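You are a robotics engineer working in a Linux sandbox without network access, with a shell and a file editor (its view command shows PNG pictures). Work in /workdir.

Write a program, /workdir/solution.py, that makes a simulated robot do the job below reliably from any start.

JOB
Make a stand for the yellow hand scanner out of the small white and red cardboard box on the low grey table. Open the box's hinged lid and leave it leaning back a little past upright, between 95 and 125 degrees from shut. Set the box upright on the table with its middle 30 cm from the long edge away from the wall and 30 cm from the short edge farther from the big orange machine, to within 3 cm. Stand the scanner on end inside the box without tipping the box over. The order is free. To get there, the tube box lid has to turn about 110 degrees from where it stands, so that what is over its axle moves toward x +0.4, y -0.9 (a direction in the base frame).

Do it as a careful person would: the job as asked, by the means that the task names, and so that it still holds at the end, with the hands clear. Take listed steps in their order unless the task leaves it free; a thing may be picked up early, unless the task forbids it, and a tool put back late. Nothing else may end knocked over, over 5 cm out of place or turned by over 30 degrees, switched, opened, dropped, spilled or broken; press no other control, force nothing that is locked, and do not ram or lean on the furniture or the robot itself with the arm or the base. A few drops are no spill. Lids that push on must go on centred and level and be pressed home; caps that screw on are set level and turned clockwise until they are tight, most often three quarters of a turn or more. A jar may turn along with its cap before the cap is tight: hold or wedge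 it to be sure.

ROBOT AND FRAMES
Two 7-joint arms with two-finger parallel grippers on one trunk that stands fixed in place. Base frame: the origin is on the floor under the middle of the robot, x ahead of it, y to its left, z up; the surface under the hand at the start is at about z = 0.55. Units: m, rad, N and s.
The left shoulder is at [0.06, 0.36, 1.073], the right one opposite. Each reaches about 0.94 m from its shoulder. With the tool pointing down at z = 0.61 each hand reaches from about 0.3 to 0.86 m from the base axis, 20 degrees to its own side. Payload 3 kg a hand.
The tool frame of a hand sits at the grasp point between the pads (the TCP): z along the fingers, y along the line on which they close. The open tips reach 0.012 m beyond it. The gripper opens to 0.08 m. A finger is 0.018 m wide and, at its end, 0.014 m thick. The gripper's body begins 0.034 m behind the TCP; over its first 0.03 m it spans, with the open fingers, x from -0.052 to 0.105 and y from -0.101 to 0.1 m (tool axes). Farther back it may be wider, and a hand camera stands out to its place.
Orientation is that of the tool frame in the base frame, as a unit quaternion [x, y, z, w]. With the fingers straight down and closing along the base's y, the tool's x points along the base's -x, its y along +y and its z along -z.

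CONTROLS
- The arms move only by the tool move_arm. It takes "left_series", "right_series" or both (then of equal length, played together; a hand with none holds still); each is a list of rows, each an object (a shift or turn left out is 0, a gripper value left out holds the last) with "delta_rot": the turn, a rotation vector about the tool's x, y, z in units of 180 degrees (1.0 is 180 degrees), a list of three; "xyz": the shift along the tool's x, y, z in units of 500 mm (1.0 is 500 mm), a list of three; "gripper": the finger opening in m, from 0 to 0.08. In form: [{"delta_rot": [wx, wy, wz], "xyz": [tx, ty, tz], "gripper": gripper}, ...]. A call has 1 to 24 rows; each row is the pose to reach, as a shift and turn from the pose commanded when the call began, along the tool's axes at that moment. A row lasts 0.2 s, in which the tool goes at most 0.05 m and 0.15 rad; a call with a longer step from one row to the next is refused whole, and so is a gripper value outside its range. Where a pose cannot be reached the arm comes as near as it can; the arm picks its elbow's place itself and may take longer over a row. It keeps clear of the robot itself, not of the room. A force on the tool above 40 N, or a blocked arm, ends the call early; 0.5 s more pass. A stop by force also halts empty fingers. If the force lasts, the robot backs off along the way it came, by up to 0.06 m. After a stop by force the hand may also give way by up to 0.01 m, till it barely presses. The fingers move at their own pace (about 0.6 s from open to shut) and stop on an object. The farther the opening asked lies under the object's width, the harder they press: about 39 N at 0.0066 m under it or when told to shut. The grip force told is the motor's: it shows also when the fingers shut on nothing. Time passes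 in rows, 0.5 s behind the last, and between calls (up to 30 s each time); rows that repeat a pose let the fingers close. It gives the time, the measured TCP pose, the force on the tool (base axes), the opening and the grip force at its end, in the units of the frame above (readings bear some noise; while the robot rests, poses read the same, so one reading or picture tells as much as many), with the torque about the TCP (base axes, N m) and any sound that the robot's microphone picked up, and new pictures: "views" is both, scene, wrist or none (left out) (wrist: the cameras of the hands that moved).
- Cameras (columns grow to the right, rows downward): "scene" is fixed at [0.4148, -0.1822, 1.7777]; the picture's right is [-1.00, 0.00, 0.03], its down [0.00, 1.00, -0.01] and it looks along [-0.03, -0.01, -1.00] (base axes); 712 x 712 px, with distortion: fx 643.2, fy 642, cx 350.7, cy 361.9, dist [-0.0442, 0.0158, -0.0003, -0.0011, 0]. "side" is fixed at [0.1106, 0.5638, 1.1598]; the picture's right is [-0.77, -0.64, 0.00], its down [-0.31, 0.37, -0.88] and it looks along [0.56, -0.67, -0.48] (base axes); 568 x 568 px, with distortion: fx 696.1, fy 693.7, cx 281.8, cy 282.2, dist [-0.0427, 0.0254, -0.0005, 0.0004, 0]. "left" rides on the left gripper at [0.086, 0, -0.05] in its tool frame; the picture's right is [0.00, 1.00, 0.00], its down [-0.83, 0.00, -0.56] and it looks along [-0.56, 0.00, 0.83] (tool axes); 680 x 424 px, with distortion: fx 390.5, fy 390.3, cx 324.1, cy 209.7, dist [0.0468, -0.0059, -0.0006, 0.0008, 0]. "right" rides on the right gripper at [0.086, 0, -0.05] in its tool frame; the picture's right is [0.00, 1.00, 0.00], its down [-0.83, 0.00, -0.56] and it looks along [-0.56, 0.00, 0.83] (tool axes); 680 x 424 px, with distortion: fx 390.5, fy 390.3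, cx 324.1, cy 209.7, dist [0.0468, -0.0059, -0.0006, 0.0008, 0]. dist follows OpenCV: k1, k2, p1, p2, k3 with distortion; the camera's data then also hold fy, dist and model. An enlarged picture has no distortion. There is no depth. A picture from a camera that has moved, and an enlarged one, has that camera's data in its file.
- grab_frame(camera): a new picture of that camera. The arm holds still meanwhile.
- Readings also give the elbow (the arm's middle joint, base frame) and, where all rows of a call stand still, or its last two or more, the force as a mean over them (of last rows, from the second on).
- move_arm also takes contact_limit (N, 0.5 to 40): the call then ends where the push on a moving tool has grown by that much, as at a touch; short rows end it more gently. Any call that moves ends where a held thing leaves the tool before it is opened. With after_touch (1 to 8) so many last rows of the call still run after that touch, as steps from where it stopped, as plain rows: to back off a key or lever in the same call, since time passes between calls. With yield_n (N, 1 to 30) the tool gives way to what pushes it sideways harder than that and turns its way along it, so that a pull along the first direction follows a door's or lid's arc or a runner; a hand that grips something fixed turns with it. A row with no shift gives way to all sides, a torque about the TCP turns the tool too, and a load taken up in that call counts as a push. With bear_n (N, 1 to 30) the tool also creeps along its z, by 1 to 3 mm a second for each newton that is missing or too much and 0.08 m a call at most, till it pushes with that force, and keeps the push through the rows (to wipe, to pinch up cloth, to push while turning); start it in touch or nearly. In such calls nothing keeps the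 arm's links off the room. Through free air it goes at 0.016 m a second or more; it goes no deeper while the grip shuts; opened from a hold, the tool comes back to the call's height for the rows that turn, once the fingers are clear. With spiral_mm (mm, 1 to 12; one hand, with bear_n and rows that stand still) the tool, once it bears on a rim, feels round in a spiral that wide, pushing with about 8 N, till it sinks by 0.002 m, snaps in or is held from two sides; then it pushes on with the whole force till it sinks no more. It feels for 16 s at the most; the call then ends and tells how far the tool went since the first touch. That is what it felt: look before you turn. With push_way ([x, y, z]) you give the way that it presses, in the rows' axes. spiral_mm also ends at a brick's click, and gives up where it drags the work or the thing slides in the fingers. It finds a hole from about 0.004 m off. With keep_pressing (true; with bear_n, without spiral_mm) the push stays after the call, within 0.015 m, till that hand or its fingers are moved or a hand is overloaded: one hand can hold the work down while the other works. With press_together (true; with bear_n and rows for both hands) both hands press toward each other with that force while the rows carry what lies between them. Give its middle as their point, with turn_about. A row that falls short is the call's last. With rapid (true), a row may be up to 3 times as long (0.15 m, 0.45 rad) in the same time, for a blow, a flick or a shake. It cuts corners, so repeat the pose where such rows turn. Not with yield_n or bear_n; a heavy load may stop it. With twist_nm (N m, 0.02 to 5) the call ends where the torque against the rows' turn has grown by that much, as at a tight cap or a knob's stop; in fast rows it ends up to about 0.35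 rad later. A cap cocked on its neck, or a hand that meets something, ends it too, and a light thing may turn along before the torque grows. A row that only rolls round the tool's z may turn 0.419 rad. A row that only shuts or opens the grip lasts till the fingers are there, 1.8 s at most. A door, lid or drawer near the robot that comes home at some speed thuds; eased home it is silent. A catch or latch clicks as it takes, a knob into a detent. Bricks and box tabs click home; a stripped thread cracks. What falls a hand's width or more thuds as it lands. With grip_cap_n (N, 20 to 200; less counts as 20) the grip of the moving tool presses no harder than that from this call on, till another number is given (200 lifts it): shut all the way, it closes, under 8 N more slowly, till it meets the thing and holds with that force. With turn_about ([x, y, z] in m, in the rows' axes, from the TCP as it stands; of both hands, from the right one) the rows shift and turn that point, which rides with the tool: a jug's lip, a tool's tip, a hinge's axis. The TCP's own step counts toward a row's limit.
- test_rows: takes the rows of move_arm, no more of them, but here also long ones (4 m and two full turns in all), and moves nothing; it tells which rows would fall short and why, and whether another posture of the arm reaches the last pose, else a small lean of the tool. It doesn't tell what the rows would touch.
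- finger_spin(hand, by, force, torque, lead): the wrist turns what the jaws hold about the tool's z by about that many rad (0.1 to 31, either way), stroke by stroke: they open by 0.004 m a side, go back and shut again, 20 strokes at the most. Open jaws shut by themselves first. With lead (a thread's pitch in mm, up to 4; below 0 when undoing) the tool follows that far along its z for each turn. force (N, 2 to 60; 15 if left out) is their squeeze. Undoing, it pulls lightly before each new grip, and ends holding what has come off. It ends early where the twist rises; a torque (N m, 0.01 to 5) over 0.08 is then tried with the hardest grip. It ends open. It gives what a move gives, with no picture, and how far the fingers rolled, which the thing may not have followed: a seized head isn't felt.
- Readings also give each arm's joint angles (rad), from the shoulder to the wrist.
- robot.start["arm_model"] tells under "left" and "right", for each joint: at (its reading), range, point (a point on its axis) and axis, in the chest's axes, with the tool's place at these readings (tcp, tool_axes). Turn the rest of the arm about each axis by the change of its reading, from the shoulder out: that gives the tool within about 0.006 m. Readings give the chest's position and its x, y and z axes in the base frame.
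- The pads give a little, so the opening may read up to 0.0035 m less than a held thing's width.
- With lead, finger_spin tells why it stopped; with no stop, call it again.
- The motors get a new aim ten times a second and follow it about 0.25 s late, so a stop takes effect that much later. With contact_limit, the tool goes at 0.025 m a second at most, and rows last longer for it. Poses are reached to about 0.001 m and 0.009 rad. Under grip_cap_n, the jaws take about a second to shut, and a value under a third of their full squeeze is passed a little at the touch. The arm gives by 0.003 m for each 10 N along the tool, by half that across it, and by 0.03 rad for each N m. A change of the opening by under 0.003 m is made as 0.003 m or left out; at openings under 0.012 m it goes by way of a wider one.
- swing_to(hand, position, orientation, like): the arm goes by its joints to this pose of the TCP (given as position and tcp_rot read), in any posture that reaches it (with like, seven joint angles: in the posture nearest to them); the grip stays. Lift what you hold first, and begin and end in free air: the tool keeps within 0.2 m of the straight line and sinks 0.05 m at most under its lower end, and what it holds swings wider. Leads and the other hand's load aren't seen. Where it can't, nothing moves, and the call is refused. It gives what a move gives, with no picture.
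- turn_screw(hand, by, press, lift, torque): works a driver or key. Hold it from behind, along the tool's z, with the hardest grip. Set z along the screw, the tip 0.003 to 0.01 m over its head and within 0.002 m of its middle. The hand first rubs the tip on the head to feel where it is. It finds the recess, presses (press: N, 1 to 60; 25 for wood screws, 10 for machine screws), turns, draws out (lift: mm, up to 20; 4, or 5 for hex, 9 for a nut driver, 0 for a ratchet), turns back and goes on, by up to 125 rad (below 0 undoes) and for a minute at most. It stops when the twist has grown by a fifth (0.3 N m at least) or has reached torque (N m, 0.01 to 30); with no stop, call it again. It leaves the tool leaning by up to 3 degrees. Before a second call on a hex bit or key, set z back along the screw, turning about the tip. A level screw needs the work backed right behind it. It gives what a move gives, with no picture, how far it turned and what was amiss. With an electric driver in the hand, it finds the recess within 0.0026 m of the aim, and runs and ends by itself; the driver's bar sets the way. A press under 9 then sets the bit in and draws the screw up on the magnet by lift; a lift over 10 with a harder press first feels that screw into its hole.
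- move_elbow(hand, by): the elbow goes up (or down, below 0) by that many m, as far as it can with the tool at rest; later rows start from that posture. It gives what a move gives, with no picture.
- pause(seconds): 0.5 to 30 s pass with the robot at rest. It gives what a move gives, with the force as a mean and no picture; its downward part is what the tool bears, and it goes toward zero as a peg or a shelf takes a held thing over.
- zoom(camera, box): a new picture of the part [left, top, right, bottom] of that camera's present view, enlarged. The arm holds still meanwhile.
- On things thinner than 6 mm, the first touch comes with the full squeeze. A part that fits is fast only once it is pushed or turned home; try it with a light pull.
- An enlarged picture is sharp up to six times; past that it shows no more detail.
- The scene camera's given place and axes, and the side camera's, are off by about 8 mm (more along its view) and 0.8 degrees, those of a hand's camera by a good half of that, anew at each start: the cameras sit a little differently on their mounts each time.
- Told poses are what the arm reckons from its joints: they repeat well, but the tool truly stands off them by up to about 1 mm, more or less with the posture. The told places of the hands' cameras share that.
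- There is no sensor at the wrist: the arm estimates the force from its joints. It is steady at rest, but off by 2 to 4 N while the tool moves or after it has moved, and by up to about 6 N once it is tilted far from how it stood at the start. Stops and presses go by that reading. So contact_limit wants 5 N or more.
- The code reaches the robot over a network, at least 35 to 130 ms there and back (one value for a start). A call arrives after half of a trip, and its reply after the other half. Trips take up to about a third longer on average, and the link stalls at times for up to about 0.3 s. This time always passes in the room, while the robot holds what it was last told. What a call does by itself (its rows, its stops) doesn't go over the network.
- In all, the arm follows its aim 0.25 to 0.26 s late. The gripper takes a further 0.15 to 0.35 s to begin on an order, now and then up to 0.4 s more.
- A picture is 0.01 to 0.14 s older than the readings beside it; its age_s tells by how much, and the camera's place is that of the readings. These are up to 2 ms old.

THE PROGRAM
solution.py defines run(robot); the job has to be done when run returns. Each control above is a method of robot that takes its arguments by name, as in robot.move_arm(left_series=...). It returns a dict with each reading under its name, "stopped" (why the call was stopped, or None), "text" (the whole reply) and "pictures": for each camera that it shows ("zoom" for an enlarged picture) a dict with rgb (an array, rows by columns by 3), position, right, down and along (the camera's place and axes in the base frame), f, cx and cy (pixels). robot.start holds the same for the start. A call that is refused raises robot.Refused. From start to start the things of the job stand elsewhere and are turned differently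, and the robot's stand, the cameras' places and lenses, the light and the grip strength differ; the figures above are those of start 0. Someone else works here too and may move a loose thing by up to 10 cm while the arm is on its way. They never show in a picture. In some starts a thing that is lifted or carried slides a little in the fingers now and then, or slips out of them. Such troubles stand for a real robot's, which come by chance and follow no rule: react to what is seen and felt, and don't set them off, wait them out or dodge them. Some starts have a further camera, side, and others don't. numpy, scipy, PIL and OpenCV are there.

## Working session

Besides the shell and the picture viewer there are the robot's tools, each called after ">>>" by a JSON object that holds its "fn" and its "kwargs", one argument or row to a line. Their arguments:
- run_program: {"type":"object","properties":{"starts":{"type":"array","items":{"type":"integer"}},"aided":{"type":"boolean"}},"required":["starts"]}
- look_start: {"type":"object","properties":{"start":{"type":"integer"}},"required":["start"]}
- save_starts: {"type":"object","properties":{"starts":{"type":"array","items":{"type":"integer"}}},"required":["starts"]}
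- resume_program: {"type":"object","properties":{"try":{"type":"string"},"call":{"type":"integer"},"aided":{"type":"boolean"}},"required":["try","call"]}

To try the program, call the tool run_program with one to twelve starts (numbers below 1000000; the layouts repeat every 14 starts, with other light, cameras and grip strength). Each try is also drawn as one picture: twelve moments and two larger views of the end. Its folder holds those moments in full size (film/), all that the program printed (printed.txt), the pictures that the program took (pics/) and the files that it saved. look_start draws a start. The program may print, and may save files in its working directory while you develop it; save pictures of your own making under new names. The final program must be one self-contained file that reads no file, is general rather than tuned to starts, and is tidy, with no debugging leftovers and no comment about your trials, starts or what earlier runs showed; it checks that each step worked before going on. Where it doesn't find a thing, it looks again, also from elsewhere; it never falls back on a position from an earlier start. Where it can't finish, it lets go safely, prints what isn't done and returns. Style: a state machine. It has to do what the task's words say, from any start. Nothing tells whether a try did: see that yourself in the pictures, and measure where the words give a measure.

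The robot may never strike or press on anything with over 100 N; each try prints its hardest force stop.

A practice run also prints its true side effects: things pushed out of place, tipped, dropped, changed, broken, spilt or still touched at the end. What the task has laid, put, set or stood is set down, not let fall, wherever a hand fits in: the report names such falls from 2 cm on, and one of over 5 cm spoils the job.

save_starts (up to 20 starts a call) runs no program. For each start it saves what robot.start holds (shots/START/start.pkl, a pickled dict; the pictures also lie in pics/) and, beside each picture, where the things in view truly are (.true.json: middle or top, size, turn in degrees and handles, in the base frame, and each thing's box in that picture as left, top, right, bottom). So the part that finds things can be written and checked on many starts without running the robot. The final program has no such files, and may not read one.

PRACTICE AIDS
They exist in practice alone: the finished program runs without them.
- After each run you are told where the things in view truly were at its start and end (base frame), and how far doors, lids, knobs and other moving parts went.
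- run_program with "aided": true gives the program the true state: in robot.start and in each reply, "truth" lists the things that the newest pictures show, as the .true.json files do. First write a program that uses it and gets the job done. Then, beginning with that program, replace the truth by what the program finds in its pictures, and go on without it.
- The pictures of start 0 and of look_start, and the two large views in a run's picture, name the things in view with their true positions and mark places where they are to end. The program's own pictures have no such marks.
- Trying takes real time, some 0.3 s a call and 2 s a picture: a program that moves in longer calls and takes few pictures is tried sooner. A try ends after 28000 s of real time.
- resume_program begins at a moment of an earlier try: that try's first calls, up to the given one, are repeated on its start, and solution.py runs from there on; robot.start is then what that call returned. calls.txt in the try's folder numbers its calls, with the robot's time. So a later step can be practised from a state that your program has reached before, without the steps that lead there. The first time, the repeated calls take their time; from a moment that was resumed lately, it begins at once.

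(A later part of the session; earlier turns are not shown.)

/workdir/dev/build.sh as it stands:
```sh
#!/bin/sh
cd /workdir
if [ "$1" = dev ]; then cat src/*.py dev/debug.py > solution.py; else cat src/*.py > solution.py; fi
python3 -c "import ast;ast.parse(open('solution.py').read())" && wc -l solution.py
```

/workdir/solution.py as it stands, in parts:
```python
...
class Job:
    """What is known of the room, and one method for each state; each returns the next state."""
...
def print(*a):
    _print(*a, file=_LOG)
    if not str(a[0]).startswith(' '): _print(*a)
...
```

>>> {"fn": "run_program", "kwargs": {
  "starts": [84,92,20,79,76,73,86,26],
  "aided": true
}}

```text
start 84: the program ran to its end; ended at 206 s after 129 calls; force stops 0; side effects: none; picture: runs/032_start84/film.png
truly, at the start (base frame, m): tube box lid middle [0.446, -0.139, 0.646], turned to -0.0 degrees (shut 0.0, open 150.0); tube box middle [0.447, -0.14, 0.597], turned -156.0 degrees; low table top [0.6, -0.28, 0.55], turned -180.0 degrees; hand scanner middle [0.526, 0.036, 0.568], turned -79.0 degrees; scanner button middle [0.527, 0.031, 0.582], slid to -0.0 (shut 0.0, open 0.003); banded blank bundle middle [0.781, -0.539, 1.03], turned -88.0 degrees; banded blank bundle middle [0.789, -0.537, 0.966], turned -87.0 degrees; banded blank bundle middle [0.785, -0.533, 1.094], turned -87.0 degrees; banded blank bundle middle [0.42, -0.505, 0.587], turned -102.0 degrees; banded blank bundle middle [0.789, -0.563, 0.902], turned -94.0 degrees; banded blank bundle middle [0.788, -0.557, 0.838], turned -92.0 degrees
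truly, at the end (base frame, m): tube box lid middle [0.583, -0.223, 0.696], turned to 110.9 degrees (shut 0.0, open 150.0); tube box middle [0.6, -0.15, 0.597], turned 167.0 degrees; low table top [0.6, -0.28, 0.55], turned -180.0 degrees; hand scanner middle [0.596, -0.155, 0.632], turned -99.0 degrees; tubebox top [0.6, -0.15, 0.553], turned 167.0 degrees; banded blank bundle middle [0.781, -0.539, 1.03], turned -88.0 degrees; banded blank bundle middle [0.789, -0.537, 0.966], turned -87.0 degrees; banded blank bundle middle [0.785, -0.533, 1.094], turned -87.0 degrees; banded blank bundle middle [0.789, -0.563, 0.902], turned -94.0 degrees; banded blank bundle middle [0.42, -0.505, 0.587], turned -102.0 degrees; banded blank bundle middle [0.788, -0.557, 0.838], turned -92.0 degrees; banded blank bundle middle [0.78, -0.567, 0.774], turned -90.0 degrees
truly, parts that move: tube box lid turns from 0 (shut) to 150 (open) degrees: -0 at the start, -0 to 110.9 on the way, 110.9 at the end; scanner button slides from 0 (shut) to 3 (open) mm: -0 at the start, -0 to -0 on the way, -0 at the end
Done: the scanner stands in the open box, and the box is at its place.

start 92: the program ran to its end; ended at 256 s after 159 calls; force stops 0; side effects: none; picture: runs/032_start92/film.png
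truly, at the start (base frame, m): tube box lid middle [0.368, -0.222, 0.646], turned to -0.0 degrees (shut 0.0, open 150.0); tube box middle [0.367, -0.222, 0.597], turned 101.0 degrees; low table top [0.6, -0.23, 0.55], turned -180.0 degrees; hand scanner middle [0.433, 0.137, 0.568], turned 172.0 degrees; banded blank bundle middle [0.781, -0.489, 1.03], turned -88.0 degrees; banded blank bundle middle [0.789, -0.487, 0.966], turned -87.0 degrees; banded blank bundle middle [0.789, -0.513, 0.902], turned -94.0 degrees; banded blank bundle middle [0.785, -0.483, 1.094], turned -87.0 degrees; scanner button middle [0.428, 0.138, 0.582], slid to -0.0 (shut 0.0, open 0.003); banded blank bundle middle [0.788, -0.507, 0.838], turned -92.0 degrees; banded blank bundle middle [0.78, -0.517, 0.774], turned -90.0 degrees; banded blank bundle middle [0.42, -0.455, 0.587], turned -102.0 degrees; banded blank bundle middle [0.79, -0.508, 0.71], turned -90.0 degrees
truly, at the end (base frame, m): tube box lid middle [0.559, -0.162, 0.697], turned to 109.3 degrees (shut 0.0, open 150.0); tube box middle [0.596, -0.099, 0.597], turned 149.0 degrees; low table top [0.6, -0.23, 0.55], turned -180.0 degrees; hand scanner middle [0.598, -0.097, 0.632], turned 59.0 degrees; tubebox top [0.596, -0.099, 0.553], turned 149.0 degrees; banded blank bundle middle [0.781, -0.489, 1.03], turned -88.0 degrees; banded blank bundle middle [0.789, -0.487, 0.966], turned -87.0 degrees; banded blank bundle middle [0.785, -0.483, 1.094], turned -87.0 degrees; banded blank bundle middle [0.789, -0.513, 0.902], turned -94.0 degrees; banded blank bundle middle [0.42, -0.455, 0.587], turned -102.0 degrees; banded blank bundle middle [0.788, -0.507, 0.838], turned -92.0 degrees; tube filler air valve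 middle [0.28, -0.915, 0.934], turned to 90.0 degrees (shut 0.0, open 90.0); banded blank bundle middle [0.78, -0.517, 0.774], turned -90.0 degrees
truly, parts that move: tube box lid turns from 0 (shut) to 150 (open) degrees: -0 at the start, -0 to 109.3 on the way, 109.3 at the end; scanner button slides from 0 (shut) to 3 (open) mm: -0 at the start, -0 to -0 on the way, -0 at the end; tube filler air valve turns from 0 (shut) to 90 (open) degrees: 90 at the start, 90 to 90 on the way, 90 at the end
Done: the scanner stands in the open box, and the box is at its place.

start 20: the program ran to its end; ended at 284 s after 196 calls; force stops 0; side effects: none; picture: runs/032_start20/film.png
truly, at the start (base frame, m): tube box lid middle [0.609, -0.229, 0.646], turned to -0.0 degrees (shut 0.0, open 150.0); tube box middle [0.609, -0.227, 0.597], turned -16.0 degrees; low table top [0.6, -0.18, 0.55], turned 180.0 degrees; hand scanner middle [0.418, 0.028, 0.568], turned -105.0 degrees; banded blank bundle middle [0.788, -0.463, 0.902], turned -94.0 degrees; banded blank bundle middle [0.789, -0.438, 0.966], turned -87.0 degrees; banded blank bundle middle [0.788, -0.458, 0.838], turned -92.0 degrees; banded blank bundle middle [0.781, -0.44, 1.03], turned -88.0 degrees; banded blank bundle middle [0.78, -0.467, 0.774], turned -90.0 degrees; banded blank bundle middle [0.42, -0.405, 0.587], turned -102.0 degrees; banded blank bundle middle [0.784, -0.433, 1.094], turned -87.0 degrees; banded blank bundle middle [0.79, -0.458, 0.71], turned -90.0 degrees; banded blank bundle middle [0.779, -0.461, 0.646], turned -93.0 degrees; scanner button middle [0.417, 0.023, 0.582], slid to -0.0 (shut 0.0, open 0.003); banded blank bundle middle [0.784,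 -0.473, 0.582], turned -88.0 degrees
truly, at the end (base frame, m): tube box lid middle [0.626, 0.018, 0.696], turned to 110.6 degrees (shut 0.0, open 150.0); tube box middle [0.6, -0.052, 0.597], turned -20.0 degrees; low table top [0.6, -0.18, 0.55], turned 180.0 degrees; hand scanner middle [0.6, -0.053, 0.632], turned -110.0 degrees; tubebox top [0.6, -0.052, 0.553], turned -20.0 degrees; banded blank bundle middle [0.781, -0.44, 1.03], turned -88.0 degrees; banded blank bundle middle [0.789, -0.438, 0.966], turned -87.0 degrees; banded blank bundle middle [0.784, -0.433, 1.094], turned -87.0 degrees; banded blank bundle middle [0.788, -0.463, 0.902], turned -94.0 degrees; banded blank bundle middle [0.4, -0.825, 0.745], turned -176.0 degrees; banded blank bundle middle [0.788, -0.458, 0.838], turned -92.0 degrees; banded blank bundle middle [0.42, -0.405, 0.587], turned -102.0 degrees; banded blank bundle middle [0.78, -0.467, 0.774], turned -90.0 degrees
truly, parts that move: tube box lid turns from 0 (shut) to 150 (open) degrees: -0 at the start, -0 to 110.6 on the way, 110.6 at the end; scanner button slides from 0 (shut) to 3 (open) mm: -0 at the start, -0 to -0 on the way, -0 at the end
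Setback in PICK_SCANNER: the scanner did not come up
Setback in STAND_SCANNER: the hand was stopped with the scanner
Setback in STAND_SCANNER: the hand was stopped with the scanner
Done: the scanner stands in the open box, and the box is at its place.

start 79: the program ran to its end; ended at 254 s after 171 calls; force stops 0; side effects: none; picture: runs/032_start79/film.png
truly, at the start (base frame, m): tube box lid middle [0.427, -0.17, 0.646], turned to -0.0 degrees (shut 0.0, open 150.0); tube box middle [0.427, -0.169, 0.597], turned -8.0 degrees; low table top [0.6, -0.23, 0.55], turned -180.0 degrees; hand scanner middle [0.362, 0.041, 0.568], turned 7.0 degrees; banded blank bundle middle [0.42, -0.455, 0.587], turned -102.0 degrees; banded blank bundle middle [0.789, -0.487, 0.966], turned -87.0 degrees; banded blank bundle middle [0.781, -0.489, 1.03], turned -88.0 degrees; banded blank bundle middle [0.789, -0.513, 0.902], turned -94.0 degrees; banded blank bundle middle [0.788, -0.507, 0.838], turned -92.0 degrees; banded blank bundle middle [0.78, -0.517, 0.774], turned -90.0 degrees; banded blank bundle middle [0.785, -0.483, 1.094], turned -87.0 degrees; banded blank bundle middle [0.79, -0.508, 0.71], turned -90.0 degrees
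truly, at the end (base frame, m): tube box lid middle [0.63, -0.031, 0.697], turned to 110.5 degrees (shut 0.0, open 150.0); tube box middle [0.6, -0.099, 0.597], turned -24.0 degrees; low table top [0.6, -0.23, 0.55], turned -180.0 degrees; hand scanner middle [0.599, -0.1, 0.632], turned -113.0 degrees; tubebox top [0.6, -0.099, 0.553], turned -24.0 degrees; banded blank bundle middle [0.781, -0.489, 1.03], turned -88.0 degrees; banded blank bundle middle [0.789, -0.487, 0.966], turned -87.0 degrees; banded blank bundle middle [0.785, -0.483, 1.094], turned -87.0 degrees; banded blank bundle middle [0.789, -0.513, 0.902], turned -94.0 degrees; banded blank bundle middle [0.42, -0.455, 0.587], turned -102.0 degrees; banded blank bundle middle [0.788, -0.507, 0.838], turned -92.0 degrees; banded blank bundle middle [0.78, -0.517, 0.774], turned -90.0 degrees
truly, parts that move: tube box lid turns from 0 (shut) to 150 (open) degrees: -0 at the start, -0 to 110.5 on the way, 110.5 at the end; scanner button slides from 0 (shut) to 3 (open) mm: -0 at the start, -0 to -0 on the way, -0 at the end
Setback in OPEN_LID: the box has been moved
Setback in STAND_SCANNER: the hand was stopped with the scanner
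Done: the scanner stands in the open box, and the box is at its place.

start 76: the program ran to its end; ended at 211 s after 142 calls; force stops 0; side effects: none; picture: runs/032_start76/film.png
truly, at the start (base frame, m): tube box lid middle [0.609, -0.228, 0.646], turned to -0.0 degrees (shut 0.0, open 150.0); tube box middle [0.609, -0.227, 0.597], turned -16.0 degrees; low table top [0.6, -0.18, 0.55], turned -180.0 degrees; hand scanner middle [0.418, 0.028, 0.568], turned -105.0 degrees; banded blank bundle middle [0.781, -0.439, 1.03], turned -88.0 degrees; banded blank bundle middle [0.789, -0.437, 0.966], turned -87.0 degrees; banded blank bundle middle [0.789, -0.463, 0.902], turned -94.0 degrees; banded blank bundle middle [0.785, -0.433, 1.094], turned -87.0 degrees; banded blank bundle middle [0.788, -0.457, 0.838], turned -92.0 degrees; banded blank bundle middle [0.78, -0.467, 0.774], turned -90.0 degrees; scanner button middle [0.417, 0.023, 0.582], slid to -0.0 (shut 0.0, open 0.003); banded blank bundle middle [0.42, -0.405, 0.587], turned -102.0 degrees; banded blank bundle middle [0.79, -0.458, 0.71], turned -90.0 degrees; banded blank bundle middle [0.779, -0.46, 0.646], turned -93.0 degrees
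truly, at the end (base frame, m): tube box lid middle [0.624, 0.019, 0.696], turned to 111.3 degrees (shut 0.0, open 150.0); tube box middle [0.598, -0.052, 0.597], turned -20.0 degrees; low table top [0.6, -0.18, 0.55], turned -180.0 degrees; hand scanner middle [0.59, -0.07, 0.632], turned -108.0 degrees; tubebox top [0.598, -0.052, 0.553], turned -20.0 degrees; banded blank bundle middle [0.781, -0.439, 1.03], turned -88.0 degrees; tube filler air valve middle [0.28, -0.865, 0.934], turned to 90.0 degrees (shut 0.0, open 90.0); banded blank bundle middle [0.789, -0.437, 0.966], turned -87.0 degrees; banded blank bundle middle [0.785, -0.433, 1.094], turned -87.0 degrees; banded blank bundle middle [0.789, -0.463, 0.902], turned -94.0 degrees; banded blank bundle middle [0.4, -0.825, 0.745], turned -176.0 degrees; banded blank bundle middle [0.788, -0.457, 0.838], turned -92.0 degrees; banded blank bundle middle [0.42, -0.405, 0.587], turned -102.0 degrees; banded blank bundle middle [0.78, -0.467, 0.774], turned -90.0 degrees
truly, parts that move: tube box lid turns from 0 (shut) to 150 (open) degrees: -0 at the start, -0 to 111.3 on the way, 111.3 at the end; scanner button slides from 0 (shut) to 3 (open) mm: -0 at the start, -0 to -0 on the way, -0 at the end; tube filler air valve turns from 0 (shut) to 90 (open) degrees: 90 at the start, 90 to 90 on the way, 90 at the end
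Setback in PICK_SCANNER: the scanner has been moved
Done: the scanner stands in the open box, and the box is at its place.

start 73: the program ran to its end; ended at 172 s after 105 calls; force stops 0; side effects: none; picture: runs/032_start73/film.png
truly, at the start (base frame, m): tube box lid middle [0.592, 0.063, 0.646], turned to -0.0 degrees (shut 0.0, open 150.0); tube box middle [0.593, 0.062, 0.597], turned -119.0 degrees; low table top [0.6, -0.23, 0.55], turned -180.0 degrees; hand scanner middle [0.348, -0.114, 0.568], turned 112.0 degrees; banded blank bundle middle [0.789, -0.487, 0.966], turned -87.0 degrees; banded blank bundle middle [0.781, -0.489, 1.03], turned -88.0 degrees; banded blank bundle middle [0.789, -0.513, 0.902], turned -94.0 degrees; banded blank bundle middle [0.785, -0.483, 1.094], turned -87.0 degrees; banded blank bundle middle [0.788, -0.507, 0.838], turned -92.0 degrees; banded blank bundle middle [0.78, -0.517, 0.774], turned -90.0 degrees; scanner button middle [0.346, -0.109, 0.582], slid to -0.0 (shut 0.0, open 0.003); banded blank bundle middle [0.42, -0.455, 0.587], turned -102.0 degrees; banded blank bundle middle [0.79, -0.508, 0.71], turned -90.0 degrees
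truly, at the end (base frame, m): tube box lid middle [0.605, -0.03, 0.697], turned to 110.4 degrees (shut 0.0, open 150.0); tube box middle [0.599, -0.104, 0.597], turned -4.0 degrees; low table top [0.6, -0.23, 0.55], turned -180.0 degrees; hand scanner middle [0.599, -0.106, 0.632], turned -94.0 degrees; banded blank bundle middle [0.781, -0.489, 1.03], turned -88.0 degrees; banded blank bundle middle [0.789, -0.487, 0.966], turned -87.0 degrees; banded blank bundle middle [0.785, -0.483, 1.094], turned -87.0 degrees; banded blank bundle middle [0.789, -0.513, 0.902], turned -94.0 degrees; banded blank bundle middle [0.42, -0.455, 0.587], turned -102.0 degrees; banded blank bundle middle [0.788, -0.507, 0.838], turned -92.0 degrees; tube filler air valve middle [0.28, -0.915, 0.934], turned to 90.0 degrees (shut 0.0, open 90.0); banded blank bundle middle [0.78, -0.517, 0.774], turned -90.0 degrees
truly, parts that move: tube box lid turns from 0 (shut) to 150 (open) degrees: -0 at the start, -0 to 110.4 on the way, 110.4 at the end; scanner button slides from 0 (shut) to 3 (open) mm: -0 at the start, -0 to -0 on the way, -0 at the end; tube filler air valve turns from 0 (shut) to 90 (open) degrees: 90 at the start, 90 to 90 on the way, 90 at the end
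Done: the scanner stands in the open box, and the box is at its place.

start 86: the program ran to its end; ended at 290 s after 181 calls; force stops 0; side effects: none; picture: runs/032_start86/film.png
truly, at the start (base frame, m): tube box lid middle [0.505, -0.034, 0.646], turned to -0.0 degrees (shut 0.0, open 150.0); tube box middle [0.504, -0.033, 0.597], turned 55.0 degrees; low table top [0.65, -0.18, 0.55], turned -180.0 degrees; hand scanner middle [0.61, 0.177, 0.568], turned -9.0 degrees; banded blank bundle middle [0.839, -0.437, 0.966], turned -87.0 degrees; banded blank bundle middle [0.831, -0.439, 1.03], turned -88.0 degrees; banded blank bundle middle [0.839, -0.463, 0.902], turned -94.0 degrees; banded blank bundle middle [0.47, -0.405, 0.587], turned -102.0 degrees; banded blank bundle middle [0.835, -0.433, 1.094], turned -87.0 degrees; scanner button middle [0.615, 0.176, 0.582], slid to -0.0 (shut 0.0, open 0.003); banded blank bundle middle [0.838, -0.457, 0.838], turned -92.0 degrees; banded blank bundle middle [0.83, -0.467, 0.774], turned -90.0 degrees
truly, at the end (base frame, m): tube box lid middle [0.653, 0.024, 0.696], turned to 110.6 degrees (shut 0.0, open 150.0); tube box middle [0.65, -0.051, 0.597], turned -3.0 degrees; low table top [0.65, -0.18, 0.55], turned -180.0 degrees; hand scanner middle [0.65, -0.053, 0.632], turned -93.0 degrees; tubebox top [0.65, -0.051, 0.553], turned -3.0 degrees; tube filler air valve middle [0.33, -0.865, 0.934], turned to 90.0 degrees (shut 0.0, open 90.0); banded blank bundle middle [0.45, -0.825, 0.745], turned -176.0 degrees; banded blank bundle middle [0.47, -0.405, 0.587], turned -102.0 degrees; banded blank bundle middle [0.831, -0.439, 1.03], turned -88.0 degrees; banded blank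 bundle middle [0.839, -0.437, 0.966], turned -87.0 degrees; banded blank bundle middle [0.835, -0.433, 1.094], turned -87.0 degrees
truly, parts that move: tube box lid turns from 0 (shut) to 150 (open) degrees: -0 at the start, -0 to 110.6 on the way, 110.6 at the end; scanner button slides from 0 (shut) to 3 (open) mm: -0 at the start, -0 to -0 on the way, -0 at the end; tube filler air valve turns from 0 (shut) to 90 (open) degrees: 90 at the start, 90 to 90 on the way, 90 at the end
Setback in OPEN_LID: the box has been moved
Setback in PICK_SCANNER: the scanner did not come up
Setback in PICK_SCANNER: the scanner did not come up
Done: the scanner stands in the open box, and the box is at its place.

start 26: the program ran to its end; ended at 255 s after 161 calls; force stops 0; side effects: none; picture: runs/032_start26/film.png
truly, at the start (base frame, m): tube box lid middle [0.609, -0.109, 0.646], turned to -0.0 degrees (shut 0.0, open 150.0); tube box middle [0.608, -0.108, 0.597], turned 31.0 degrees; low table top [0.65, -0.18, 0.55], turned -180.0 degrees; hand scanner middle [0.477, 0.182, 0.568], turned 117.0 degrees; banded blank bundle middle [0.839, -0.437, 0.966], turned -87.0 degrees; banded blank bundle middle [0.839, -0.463, 0.902], turned -94.0 degrees; banded blank bundle middle [0.831, -0.439, 1.03], turned -88.0 degrees; banded blank bundle middle [0.838, -0.457, 0.838], turned -92.0 degrees; banded blank bundle middle [0.83, -0.467, 0.774], turned -90.0 degrees; scanner button middle [0.475, 0.186, 0.582], slid to -0.0 (shut 0.0, open 0.003); banded blank bundle middle [0.835, -0.433, 1.094], turned -87.0 degrees; banded blank bundle middle [0.47, -0.405, 0.587], turned -102.0 degrees; banded blank bundle middle [0.84, -0.458, 0.71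], turned -90.0 degrees; banded blank bundle middle [0.829, -0.46, 0.646], turned -93.0 degrees; banded blank bundle middle [0.834, -0.473, 0.582], turned -88.0 degrees
truly, at the end (base frame, m): tube box lid middle [0.625, -0.111, 0.698], turned to 106.1 degrees (shut 0.0, open 150.0); tube box middle [0.655, -0.047, 0.597], turned 155.0 degrees; low table top [0.65, -0.18, 0.55], turned -180.0 degrees; hand scanner middle [0.654, -0.045, 0.632], turned 64.0 degrees; tubebox top [0.655, -0.047, 0.553], turned 155.0 degrees; tube filler air valve middle [0.33, -0.865, 0.934], turned to 90.0 degrees (shut 0.0, open 90.0); banded blank bundle middle [0.45, -0.825, 0.745], turned -176.0 degrees; banded blank bundle middle [0.47, -0.405, 0.587], turned -102.0 degrees; banded blank bundle middle [0.831, -0.439, 1.03], turned -88.0 degrees; banded blank bundle middle [0.839, -0.437, 0.966], turned -87.0 degrees; banded blank bundle middle [0.835, -0.433, 1.094], turned -87.0 degrees
truly, parts that move: tube box lid turns from 0 (shut) to 150 (open) degrees: -0 at the start, -0 to 106.1 on the way, 106.1 at the end; scanner button slides from 0 (shut) to 3 (open) mm: -0 at the start, -0 to -0 on the way, -0 at the end; tube filler air valve turns from 0 (shut) to 90 (open) degrees: 90 at the start, 90 to 90 on the way, 90 at the end
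Setback in OPEN_LID: the box has been moved
Done: the scanner stands in the open box, and the box is at its place.
```

```bash
cd /workdir && cp dev/final_v3.py solution.py; for d in runs/032_*; do echo "== $d"; grep -E "find_grasp|raised|STOPPED|check_grasp -> 0\.0[0-9]*[1-9]|pick_scanner ->|stand_scanner ->|lay_scanner_aside ->|thud" $d/trace.txt | sed -E 's/ +/ /g; s/ TRUE.*//; s/find_grasp held//; s/true //g; s/\[ /[/g' | cut -c1-120; done
```

```text
== runs/032_start20
 call 67 move_arm STOPPED stopped in row 5 (right hand): the held thing left the tool; the commanded pose is now the mea
 [67] pick_scanner raised the scanner did not come up
  0.97 dp [-1. 0. -0.8] tilt 22.0>22.0 dp [-1.1 -0.7 0. ] tilt 0
 [85 t=142.0] pick_scanner -> State.STAND_SCANNER (8.3s)
  0.97 dp [-1. 0. -0.5] tilt 22.0>22.2 dp [-1.1 -0.3 0.2] tilt 9
  0.97 dp [-0.7 0. -1. ] tilt 22.0>22.2 dp [-0.4 0.2 -0.1] tilt 19
  0.96 dp [-0.7 -0. -1.2] tilt 22.0>22.5 dp [-0.6 0.6 -0.2] tilt 27
  0.96 dp [-1. 0. -1.2] tilt 22.0>22.5 dp [-0.6 0.7 -0.1] tilt 35
  0.97 dp [-1. 0. -1.5] tilt 22.0>22.2 dp [-0.6 0.5 -0. ] tilt 43
  0.95 dp [-0.5 0. -1.5] tilt 22.0>22.4 dp [-1. 0.6 0.4] tilt 52
 call 98 swing_to STOPPED stopped (right hand): the held thing left the tool; the commanded pose is now the measured one
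 [98] stand_scanner raised the hand was stopped with the scanner
  0.97 dp [0.1 0. -0.7] tilt 32.0>32.1 dp [0. -0.1 0.5] tilt 0
 [118 t=184.8] pick_scanner -> State.STAND_SCANNER (8.9s)
  0.98 dp [0. 0. -1.] tilt 32.0>32.2 dp [-0.4 -0. -0.1] tilt 12
  0.97 dp [-0.1 -0. -1. ] tilt 32.0>32.1 dp [-0.7 0.4 -0.2] tilt 22
  0.97 dp [-0. 0. -1.7] tilt 32.0>32.5 dp [-0.7 0.1 -0.3] tilt 31
  0.98 dp [-0. -0. -1.7] tilt 32.0>32.1 dp [-0.5 -0.1 0.4] tilt 40
  0.97 dp [0.2 -0. -1.7] tilt 32.0>32.2 dp [-0.4 0.9 -0.3] tilt 48
  0.97 dp [0.1 -0. -1.2] tilt 32.0>32.6 dp [-0.7 -0.4 0.2] tilt 56
 call 131 swing_to STOPPED stopped (right hand): the held thing left the tool; the commanded pose is now the measured on
 [131] stand_scanner raised the hand was stopped with the scanner
  0.98 dp [0.4 0. -1.4] tilt 32.0>32.4 dp [-0.5 -0.1 -0.2] tilt 0
 [151 t=227.4] pick_scanner -> State.STAND_SCANNER (8.0s)
  0.97 dp [0.5 0. -0.9] tilt 32.0>32.2 dp [-0.2 -0. 0.2] tilt 11
  0.98 dp [0.8 0. -1.3] tilt 32.0>32.0 dp [-0.1 -0.2 -0.6] tilt 22
  0.97 dp [0.5 -0. -1.5] tilt 32.0>32.5 dp [0.1 -0.3 -0.2] tilt 33
  0.97 dp [0.5 0. -1. ] tilt 32.0>32.2 dp [0.5 0.1 -0.5] tilt 43
  0.98 dp [0.8 0. -2.4] tilt 32.0>31.7 dp [-0.8 0. -0.1] tilt 52
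  0.96 dp [0.5 0. -2.3] tilt 32.0>33.4 dp [-0.6 -0.4 -0.9] tilt 61
  0.94 dp [0.3 -0. -1. ] tilt 32.0>32.2 dp [-0.3 0.2 0.2] tilt 69
  0.95 dp [0.4 -0. -2.2] tilt 32.0>32.9 dp [-0.4 0.7 0.1] tilt 75
  0.94 dp [0.2 -0. -2.5] tilt 32.0>33.0 dp [0.2 -0.2 -0.2] tilt 90
  0.93 dp [-0. -0. -1.7] tilt 32.0>32.9 dp [0.2 -0.3 -0.8] tilt 90
 call 175 move_arm STOPPED stopped in row 12 (right hand): the force on the tool changed by as much as was asked; the co
 [177 t=262.1] stand_scanner -> State.INSPECT (39.6s)
== runs/032_start26
 [26] open_lid raised the box has been moved
 call 39 move_arm STOPPED stopped in row 9 (right hand): the force on the tool changed by as much as was asked; the comm
 call 79 move_arm STOPPED stopped in row 3 (right hand): the force on the tool changed by as much as was asked; the comm
  0.98 dp [-1.5 -0. -0.3] tilt 32.0>31.7 dp [0.7 0.1 0. ] tilt 0
 [124 t=203.0] pick_scanner -> State.STAND_SCANNER (8.3s)
  0.97 dp [-1.4 0. 0.3] tilt 32.0>32.1 dp [1.5 -0.2 0.2] tilt 15
  0.98 dp [-1.5 -0. 0. ] tilt 32.0>32.2 dp [0.6 0.1 0.2] tilt 27
  0.98 dp [-0.9 0. -0.9] tilt 32.0>32.0 dp [1.3 -0.2 0.1] tilt 39
  0.96 dp [-0.8 0. -0. ] tilt 32.0>31.9 dp [1.3 -0.2 0.3] tilt 51
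  0.98 dp [-0.5 -0. -0.5] tilt 32.0>31.5 dp [1.1 -0.2 -0.1] tilt 64
  0.97 dp [-0.1 0. -0.1] tilt 32.0>31.7 dp [1.1 -0.3 0.7] tilt 75
  0.95 dp [0.1 0. -0.1] tilt 32.0>31.9 dp [1.7 -0.3 0.1] tilt 90
  0.96 dp [-0.1 0. -0.6] tilt 32.0>32.0 dp [1.4 0.1 -0.1] tilt 90
 call 144 move_arm STOPPED stopped in row 12 (left hand): the force on the tool changed by as much as was asked; the com
 [146 t=234.0] stand_scanner -> State.INSPECT (38.3s)
== runs/032_start73
  0.98 dp [0.5 -0. -1. ] tilt 32.0>32.2 dp [0.4 -0.2 -0.1] tilt 0
 [70 t=126.2] pick_scanner -> State.STAND_SCANNER (8.1s)
  0.96 dp [0.6 0. -0.6] tilt 32.0>32.1 dp [0.8 0.1 0.2] tilt 21
  0.98 dp [1. -0. -1.5] tilt 32.0>31.9 dp [0.4 -0.1 -0.4] tilt 35
  0.97 dp [0.5 -0. -1.4] tilt 32.0>32.4 dp [0.4 0.5 0.1] tilt 49
  0.96 dp [0.5 -0. -2. ] tilt 32.0>32.8 dp [0.6 -0.7 -0.4] tilt 64
  0.94 dp [0.5 0. -1.2] tilt 32.0>32.5 dp [0.7 -0.6 0.1] tilt 75
  0.93 dp [0.5 0. -2. ] tilt 32.0>32.5 dp [0.8 -0.6 -0.2] tilt 90
  0.93 dp [0.2 -0. -2.5] tilt 32.0>32.8 dp [0.3 -0.4 -0.7] tilt 90
 call 88 move_arm STOPPED stopped in row 12 (right hand): the force on the tool changed by as much as was asked; the com
 [90 t=155.6] stand_scanner -> State.INSPECT (36.8s)
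== runs/032_start76
 call 27 move_arm STOPPED stopped in row 9 (right hand): the force on the tool changed by as much as was asked; the comm
 call 64 move_arm STOPPED stopped in row 2 (right hand): the force on the tool changed by as much as was asked; the comm
 [77] pick_scanner raised the scanner has been moved
  0.96 dp [1.5 -0. -1.2] tilt 15.0>15.5 dp [0.6 0.8 -0.9] tilt 0
 [93 t=149.8] pick_scanner -> State.STAND_SCANNER (9.6s)
  0.96 dp [1.5 0. -1.7] tilt 15.0>15.0 dp [1.5 0.7 -0.2] tilt 6
  0.96 dp [1.5 -0. -1.7] tilt 15.0>15.8 dp [1.3 1.1 -1. ] tilt 13
  0.96 dp [1.2 -0. -2. ] tilt 15.0>16.2 dp [1.4 0.8 -0.3] tilt 20
  0.96 dp [1.2 -0. -1.5] tilt 15.0>15.2 dp [1.2 0.2 -0.6] tilt 27
  0.96 dp [1.5 -0. -1.7] tilt 15.0>15.2 dp [1.3 0.7 0.2] tilt 35
  0.96 dp [1.2 0. -2. ] tilt 15.0>16.0 dp [1.2 0.5 -0.7] tilt 42
  0.94 dp [1.5 -0. -1.7] tilt 15.0>15.2 dp [1.6 0.3 0.1] tilt 50
  0.93 dp [1. -0. -1.7] tilt 15.0>15.2 dp [0.7 0.5 -0. ] tilt 57
  0.92 dp [1. 0. -2.] tilt 15.0>16.0 dp [1.2 0.9 -0.1] tilt 64
  0.91 dp [1.2 -0. -3. ] tilt 15.0>16.2 dp [1.1 0.9 -0.4] tilt 71
  0.89 dp [1.2 -0. -2.2] tilt 15.0>15.5 dp [0.3 0.6 -1.1] tilt 90
  0.91 dp [1. -0. -3.5] tilt 15.0>15.0 dp [-0.3 0.2 -0.3] tilt 91
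 call 121 move_arm STOPPED stopped in row 12 (right hand): the force on the tool changed by as much as was asked; the co
 [123 t=188.8] stand_scanner -> State.INSPECT (52.6s)
== runs/032_start79
 [26] open_lid raised the box has been moved
 call 39 move_arm STOPPED stopped in row 9 (right hand): the force on the tool changed by as much as was asked; the comm
  0.96 dp [-1. -0. -1.] tilt 15.0>15.2 dp [-0.7 0. 0.3] tilt 0
 [93 t=151.9] pick_scanner -> State.STAND_SCANNER (9.5s)
  0.97 dp [-0.8 -0. -1.2] tilt 15.0>15.0 dp [-0.9 0.1 0.1] tilt 5
  0.97 dp [-1. 0. -1.7] tilt 15.0>15.5 dp [-0.8 0.3 0.2] tilt 7
  0.97 dp [-1. 0. -1.5] tilt 15.0>15.0 dp [-0.7 -0.4 -0.3] tilt 12
  0.96 dp [-2. -0. -1.4] tilt 15.0>16.0 dp [-1.4 0.4 0.1] tilt 19
  0.94 dp [-1.5 0. -2.7] tilt 15.0>16.0 dp [-1.2 0.1 -1.1] tilt 26
  0.94 dp [-1.5 0. -2.5] tilt 15.0>15.5 dp [-1.1 0. -1.4] tilt 33
 call 106 swing_to STOPPED stopped (right hand): the held thing left the tool; the commanded pose is now the measured on
 [106] stand_scanner raised the hand was stopped with the scanner
  0.97 dp [0. -0. -1.] tilt 32.0>32.2 dp [0.3 -0.3 0.3] tilt 0
 [126 t=196.9] pick_scanner -> State.STAND_SCANNER (10.0s)
  0.97 dp [0.3 0. -1.8] tilt 32.0>32.0 dp [0.3 -0.8 -0.1] tilt 11
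  0.97 dp [0.2 0. -2. ] tilt 32.0>32.8 dp [0.2 -0.3 -0.2] tilt 21
  0.97 dp [-0.3 0. -2.2] tilt 32.0>33.0 dp [-0.5 -0.2 -0.4] tilt 30
  0.97 dp [0.2 0. -2. ] tilt 32.0>32.8 dp [0.7 0.4 -0. ] tilt 38
  0.96 dp [-0. 0. -2.4] tilt 32.0>33.5 dp [-0. -0.1 -0.5] tilt 48
  0.96 dp [0.2 0. -2. ] tilt 32.0>32.8 dp [0.1 0. 0.6] tilt 55
  0.96 dp [-0. 0. -2.2] tilt 32.0>33.0 dp [-0.5 0.3 -0. ] tilt 63
  0.96 dp [0.2 -0. -3. ] tilt 32.0>33.0 dp [-0.5 -0.3 -0.4] tilt 72
  0.95 dp [0.7 -0. -2.5] tilt 32.0>32.2 dp [0.3 -0.8 -0.3] tilt 90
  0.95 dp [1. 0. -3.5] tilt 32.0>33.0 dp [0.2 -0.5 -0.2] tilt 90
 call 150 move_arm STOPPED stopped in row 13 (right hand): the force on the tool changed by as much as was asked; the co
 [152 t=232.1] stand_scanner -> State.INSPECT (43.7s)
== runs/032_start84
  0.98 dp [-2.8 -0. -1.2] tilt 32.0>32.2 dp [-1. -0.7 -0.7] tilt 1
 [92 t=152.5] pick_scanner -> State.STAND_SCANNER (8.8s)
  0.98 dp [-2.2 -0. -1.5] tilt 32.0>31.7 dp [-0.2 -1.2 -0.1] tilt 12
  0.97 dp [-2.2 0. -1.5] tilt 32.0>31.9 dp [-0.7 -1.4 -1.9] tilt 25
  0.97 dp [-1.8 0. -3. ] tilt 32.0>32.2 dp [-0.1 -0.6 -3. ] tilt 39
  0.98 dp [-1.3 0. -3.5] tilt 32.0>32.5 dp [0.6 -1.2 -2.5] tilt 55
  0.98 dp [-1.2 -0. -2.9] tilt 32.0>32.0 dp [0.6 0.1 -2.3] tilt 71
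  0.97 dp [-1.8 0. -3. ] tilt 32.0>32.2 dp [0.2 0.5 -1.4] tilt 83
  0.96 dp [-1.3 0. -3. ] tilt 32.0>32.2 dp [0.9 0.2 -1.9] tilt 93
  0.97 dp [-1.3 0. -4.2] tilt 32.0>33.5 dp [0.5 0.5 -1.9] tilt 93
 call 112 move_arm STOPPED stopped in row 12 (left hand): the force on the tool changed by as much as was asked; the com
 [114 t=184.0] stand_scanner -> State.INSPECT (39.3s)
== runs/032_start86
 [26] open_lid raised the box has been moved
 call 90 move_arm STOPPED stopped in row 5 (right hand): the held thing left the tool; the commanded pose is now the mea
 [90] pick_scanner raised the scanner did not come up
 call 113 move_arm STOPPED stopped in row 5 (right hand): the held thing left the tool; the commanded pose is now the me
 [113] pick_scanner raised the scanner did not come up
  0.97 dp [0.8 0. -1. ] tilt 32.0>31.7 dp [0.3 -0.1 0.3] tilt 0
 [138 t=232.5] pick_scanner -> State.STAND_SCANNER (9.5s)
  0.97 dp [1.3 0. -0.5] tilt 32.0>32.0 dp [0.3 -0.4 0.8] tilt 10
  0.97 dp [1. -0. -0.8] tilt 32.0>31.9 dp [0.7 0. 0.7] tilt 20
  0.97 dp [0.8 0. -0.6] tilt 32.0>32.2 dp [0.2 0.4 1.1] tilt 26
  0.97 dp [1.5 -0. -1.5] tilt 32.0>31.7 dp [0.5 0.1 0.2] tilt 30
  0.97 dp [0.4 0. -1.9] tilt 32.0>32.2 dp [-0.1 -0. -0.4] tilt 36
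  0.96 dp [1.3 -0. -1. ] tilt 32.0>32.2 dp [0.4 -0.2 0.1] tilt 46
  0.96 dp [0.8 0. -1. ] tilt 32.0>32.0 dp [-0.4 0.8 0.7] tilt 55
  0.95 dp [0.8 0. -1. ] tilt 32.0>31.7 dp [0.6 0.2 -0.6] tilt 65
  0.95 dp [1.3 -0. -1. ] tilt 32.0>32.2 dp [0.1 0.1 0.1] tilt 75
  0.94 dp [0.5 -0. -2. ] tilt 32.0>32.5 dp [-0.1 -0.4 -0.6] tilt 90
  0.95 dp [1. 0. -3.2] tilt 32.0>33.5 dp [-0.1 -0.3 -0.8] tilt 90
 call 164 move_arm STOPPED stopped in row 13 (right hand): the force on the tool changed by as much as was asked; the co
 [166 t=272.4] stand_scanner -> State.INSPECT (45.9s)
== runs/032_start92
 call 31 move_arm STOPPED stopped in row 9 (left hand): the force on the tool changed by as much as was asked; the comma
 call 90 move_arm STOPPED stopped in row 2 (right hand): the force on the tool changed by as much as was asked; the comm
  0.97 dp [1.2 0. -2.5] tilt 32.0>32.8 dp [1.5 0.3 -0.1] tilt 0
 [124 t=205.4] pick_scanner -> State.STAND_SCANNER (9.4s)
  0.97 dp [1.5 0. -1.5] tilt 32.0>32.4 dp [1.2 0.7 0.1] tilt 19
  0.97 dp [1.2 -0. -1.2] tilt 32.0>32.2 dp [1.2 0.4 -0. ] tilt 34
  0.97 dp [1.5 0. -1.7] tilt 32.0>32.8 dp [0.9 0.6 -0.1] tilt 50
  0.96 dp [1.5 0. -1.5] tilt 32.0>32.2 dp [0.8 0.6 -0.6] tilt 65
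  0.95 dp [2.5 0. -1.8] tilt 32.0>32.5 dp [1.3 -0. -0.3] tilt 76
  0.92 dp [2.5 -0. -1.3] tilt 32.0>32.6 dp [0.6 0.2 -1. ] tilt 90
  0.93 dp [2.1 0. -1. ] tilt 32.0>32.6 dp [0.7 0.3 -0.5] tilt 90
 call 142 move_arm STOPPED stopped in row 12 (left hand): the force on the tool changed by as much as was asked; the com
 [144 t=235.6] stand_scanner -> State.INSPECT (37.7s)
```

```bash
cd /workdir && cat > dev/fake_slip.py <<'EOF'


# ---- control-flow test: check_grasp reports made-up slips; nothing in the room is changed
_real_check = Job.check_grasp
_script = [("mid", 0.015), ("mid", 0.03), ("over", 0.015), ("over", 0.03)]
_count = [0]
def _fake_check(self):
    slip = _real_check(self)
    import sys
    names = [sys._getframe(k).f_code.co_name for k in range(1, 4)]
    where = "mid" if names[0] == "carry" and names[1] == "stand_scanner" else "over" if names[0] == "stand_scanner" else None
    if _script and where == _script[0][0]:
        _count[0] += 1
        if where == "over" or _count[0] >= 3:
            _count[0] = 0
            print("  FAKE", _script[0])
            return _script.pop(0)[1]
    return slip
Job.check_grasp = _fake_check
EOF
sh dev/build.sh dev && cat dev/fake_slip.py >> solution.py
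```

```text
1842 solution.py
```

>>> {"fn": "run_program", "kwargs": {
  "starts": [73,76,84,92],
  "aided": true
}}

```text
start 73: the program ran to its end; ended at 491 s after 344 calls; force stops 0; side effects: none; picture: runs/033_start73/film.png
truly, at the start (base frame, m): tube box lid middle [0.592, 0.063, 0.646], turned to -0.0 degrees (shut 0.0, open 150.0); tube box middle [0.593, 0.062, 0.597], turned -119.0 degrees; low table top [0.6, -0.23, 0.55], turned -180.0 degrees; hand scanner middle [0.348, -0.114, 0.568], turned 112.0 degrees; banded blank bundle middle [0.789, -0.487, 0.966], turned -87.0 degrees; banded blank bundle middle [0.781, -0.489, 1.03], turned -88.0 degrees; banded blank bundle middle [0.789, -0.513, 0.902], turned -94.0 degrees; banded blank bundle middle [0.785, -0.483, 1.094], turned -87.0 degrees; banded blank bundle middle [0.788, -0.507, 0.838], turned -92.0 degrees; banded blank bundle middle [0.78, -0.517, 0.774], turned -90.0 degrees; scanner button middle [0.346, -0.109, 0.582], slid to -0.0 (shut 0.0, open 0.003); banded blank bundle middle [0.42, -0.455, 0.587], turned -102.0 degrees; banded blank bundle middle [0.79, -0.508, 0.71], turned -90.0 degrees
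truly, at the end (base frame, m): tube box lid middle [0.606, -0.028, 0.697], turned to 109.6 degrees (shut 0.0, open 150.0); tube box middle [0.6, -0.101, 0.597], turned -5.0 degrees; low table top [0.6, -0.23, 0.55], turned -180.0 degrees; hand scanner middle [0.597, -0.102, 0.632], turned -123.0 degrees; tubebox top [0.6, -0.101, 0.553], turned -5.0 degrees; banded blank bundle middle [0.781, -0.489, 1.03], turned -88.0 degrees; banded blank bundle middle [0.789, -0.487, 0.966], turned -87.0 degrees; banded blank bundle middle [0.785, -0.483, 1.094], turned -87.0 degrees; banded blank bundle middle [0.789, -0.513, 0.902], turned -94.0 degrees; banded blank bundle middle [0.42, -0.455, 0.587], turned -102.0 degrees; banded blank bundle middle [0.788, -0.507, 0.838], turned -92.0 degrees; tube filler air valve middle [0.28, -0.915, 0.934], turned to 90.0 degrees (shut 0.0, open 90.0); banded blank bundle middle [0.78, -0.517, 0.774], turned -90.0 degrees
truly, parts that move: tube box lid turns from 0 (shut) to 150 (open) degrees: -0 at the start, -0 to 109.6 on the way, 109.6 at the end; scanner button slides from 0 (shut) to 3 (open) mm: -0 at the start, -0 to -0 on the way, -0 at the end; tube filler air valve turns from 0 (shut) to 90 (open) degrees: 90 at the start, 90 to 90 on the way, 90 at the end
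Setback in PICK_SCANNER: the scanner did not come up
Setback in STAND_SCANNER: the hand was stopped with the scanner
Setback in STAND_SCANNER: the hand was stopped with the scanner
Setback in LAY_SCANNER_ASIDE: the hand was stopped with the scanner
Setback in STAND_SCANNER: the hand was stopped with the scanner
Done: the scanner stands in the open box, and the box is at its place.

start 76: the program ran to its end; ended at 375 s after 266 calls; force stops 0; side effects: none; picture: runs/033_start76/film.png
truly, at the start (base frame, m): tube box lid middle [0.609, -0.228, 0.646], turned to -0.0 degrees (shut 0.0, open 150.0); tube box middle [0.609, -0.227, 0.597], turned -16.0 degrees; low table top [0.6, -0.18, 0.55], turned -180.0 degrees; hand scanner middle [0.418, 0.028, 0.568], turned -105.0 degrees; banded blank bundle middle [0.781, -0.439, 1.03], turned -88.0 degrees; banded blank bundle middle [0.789, -0.437, 0.966], turned -87.0 degrees; banded blank bundle middle [0.789, -0.463, 0.902], turned -94.0 degrees; banded blank bundle middle [0.785, -0.433, 1.094], turned -87.0 degrees; banded blank bundle middle [0.788, -0.457, 0.838], turned -92.0 degrees; banded blank bundle middle [0.78, -0.467, 0.774], turned -90.0 degrees; scanner button middle [0.417, 0.023, 0.582], slid to -0.0 (shut 0.0, open 0.003); banded blank bundle middle [0.42, -0.405, 0.587], turned -102.0 degrees; banded blank bundle middle [0.79, -0.458, 0.71], turned -90.0 degrees; banded blank bundle middle [0.779, -0.46, 0.646], turned -93.0 degrees
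truly, at the end (base frame, m): tube box lid middle [0.627, 0.02, 0.697], turned to 109.4 degrees (shut 0.0, open 150.0); tube box middle [0.601, -0.049, 0.597], turned -20.0 degrees; low table top [0.6, -0.18, 0.55], turned -180.0 degrees; hand scanner middle [0.597, -0.056, 0.632], turned -110.0 degrees; tubebox top [0.601, -0.049, 0.553], turned -20.0 degrees; banded blank bundle middle [0.781, -0.439, 1.03], turned -88.0 degrees; tube filler air valve middle [0.28, -0.865, 0.934], turned to 90.0 degrees (shut 0.0, open 90.0); banded blank bundle middle [0.789, -0.437, 0.966], turned -87.0 degrees; banded blank bundle middle [0.785, -0.433, 1.094], turned -87.0 degrees; banded blank bundle middle [0.789, -0.463, 0.902], turned -94.0 degrees; banded blank bundle middle [0.4, -0.825, 0.745], turned -176.0 degrees; banded blank bundle middle [0.788, -0.457, 0.838], turned -92.0 degrees; banded blank bundle middle [0.42, -0.405, 0.587], turned -102.0 degrees; banded blank bundle middle [0.78, -0.467, 0.774], turned -90.0 degrees
truly, parts that move: tube box lid turns from 0 (shut) to 150 (open) degrees: -0 at the start, -0 to 109.4 on the way, 109.4 at the end; scanner button slides from 0 (shut) to 3 (open) mm: -0 at the start, -0 to -0 on the way, -0 at the end; tube filler air valve turns from 0 (shut) to 90 (open) degrees: 90 at the start, 90 to 90 on the way, 90 at the end
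Setback in STAND_SCANNER: the hand was stopped with the scanner
Done: the scanner stands in the open box, and the box is at its place.

start 84: the program ran to its end; ended at 675 s after 455 calls; force stops 0; side effects: none; picture: runs/033_start84/film.png
truly, at the start (base frame, m): tube box lid middle [0.446, -0.139, 0.646], turned to -0.0 degrees (shut 0.0, open 150.0); tube box middle [0.447, -0.14, 0.597], turned -156.0 degrees; low table top [0.6, -0.28, 0.55], turned -180.0 degrees; hand scanner middle [0.526, 0.036, 0.568], turned -79.0 degrees; scanner button middle [0.527, 0.031, 0.582], slid to -0.0 (shut 0.0, open 0.003); banded blank bundle middle [0.781, -0.539, 1.03], turned -88.0 degrees; banded blank bundle middle [0.789, -0.537, 0.966], turned -87.0 degrees; banded blank bundle middle [0.785, -0.533, 1.094], turned -87.0 degrees; banded blank bundle middle [0.42, -0.505, 0.587], turned -102.0 degrees; banded blank bundle middle [0.789, -0.563, 0.902], turned -94.0 degrees; banded blank bundle middle [0.788, -0.557, 0.838], turned -92.0 degrees
truly, at the end (base frame, m): tube box lid middle [0.636, -0.083, 0.696], turned to 111.5 degrees (shut 0.0, open 150.0); tube box middle [0.6, -0.149, 0.597], turned -29.0 degrees; low table top [0.6, -0.28, 0.55], turned -180.0 degrees; hand scanner middle [0.598, -0.153, 0.632], turned -118.0 degrees; tubebox top [0.6, -0.149, 0.553], turned -29.0 degrees; banded blank bundle middle [0.781, -0.539, 1.03], turned -88.0 degrees; banded blank bundle middle [0.789, -0.537, 0.966], turned -87.0 degrees; banded blank bundle middle [0.785, -0.533, 1.094], turned -87.0 degrees; banded blank bundle middle [0.789, -0.563, 0.902], turned -94.0 degrees; banded blank bundle middle [0.42, -0.505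, 0.587], turned -102.0 degrees; banded blank bundle middle [0.788, -0.557, 0.838], turned -92.0 degrees; banded blank bundle middle [0.78, -0.567, 0.774], turned -90.0 degrees
truly, parts that move: tube box lid turns from 0 (shut) to 150 (open) degrees: -0 at the start, -0 to 111.5 on the way, 111.5 at the end; scanner button slides from 0 (shut) to 3 (open) mm: -0 at the start, -0 to -0 on the way, -0 at the end
Setback in STAND_SCANNER: the hand was stopped with the scanner
Setback in LAY_SCANNER_ASIDE: the hand was stopped with the scanner
Setback in LAY_SCANNER_ASIDE: the hand was stopped with the scanner
Setback in STAND_SCANNER: the hand was stopped with the scanner
Setback in LAY_SCANNER_ASIDE: the hand was stopped with the scanner
Setback in STAND_SCANNER: the hand was stopped with the scanner
Done: the scanner stands in the open box, and the box is at its place.

start 92: the program ran to its end; ended at 622 s after 415 calls; force stops 0; side effects: none; picture: runs/033_start92/film.png
truly, at the start (base frame, m): tube box lid middle [0.368, -0.222, 0.646], turned to -0.0 degrees (shut 0.0, open 150.0); tube box middle [0.367, -0.222, 0.597], turned 101.0 degrees; low table top [0.6, -0.23, 0.55], turned -180.0 degrees; hand scanner middle [0.433, 0.137, 0.568], turned 172.0 degrees; banded blank bundle middle [0.781, -0.489, 1.03], turned -88.0 degrees; banded blank bundle middle [0.789, -0.487, 0.966], turned -87.0 degrees; banded blank bundle middle [0.789, -0.513, 0.902], turned -94.0 degrees; banded blank bundle middle [0.785, -0.483, 1.094], turned -87.0 degrees; scanner button middle [0.428, 0.138, 0.582], slid to -0.0 (shut 0.0, open 0.003); banded blank bundle middle [0.788, -0.507, 0.838], turned -92.0 degrees; banded blank bundle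 middle [0.78, -0.517, 0.774], turned -90.0 degrees; banded blank bundle middle [0.42, -0.455, 0.587], turned -102.0 degrees; banded blank bundle middle [0.79, -0.508, 0.71], turned -90.0 degrees
truly, at the end (base frame, m): tube box lid middle [0.586, -0.177, 0.697], turned to 110.1 degrees (shut 0.0, open 150.0); tube box middle [0.599, -0.104, 0.597], turned 169.0 degrees; low table top [0.6, -0.23, 0.55], turned -180.0 degrees; hand scanner middle [0.601, -0.102, 0.632], turned 80.0 degrees; tubebox top [0.599, -0.104, 0.553], turned 169.0 degrees; banded blank bundle middle [0.781, -0.489, 1.03], turned -88.0 degrees; banded blank bundle middle [0.789, -0.487, 0.966], turned -87.0 degrees; banded blank bundle middle [0.785, -0.483, 1.094], turned -87.0 degrees; banded blank bundle middle [0.789, -0.513, 0.902], turned -94.0 degrees; banded blank bundle middle [0.42, -0.455, 0.587], turned -102.0 degrees; banded blank bundle middle [0.788, -0.507, 0.838], turned -92.0 degrees; tube filler air valve middle [0.28, -0.915, 0.934], turned to 90.0 degrees (shut 0.0, open 90.0); banded blank bundle middle [0.78, -0.517, 0.774], turned -90.0 degrees
truly, parts that move: tube box lid turns from 0 (shut) to 150 (open) degrees: -0 at the start, -0 to 110.3 on the way, 110.1 at the end; scanner button slides from 0 (shut) to 3 (open) mm: -0 at the start, -0 to -0 on the way, -0 at the end; tube filler air valve turns from 0 (shut) to 90 (open) degrees: 90 at the start, 90 to 90 on the way, 90 at the end
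Setback in STAND_SCANNER: the hand was stopped with the scanner
Setback in STAND_SCANNER: the hand was stopped with the scanner
Setback in STAND_SCANNER: the hand was stopped with the scanner
Done: the scanner stands in the open box, and the box is at its place.
```

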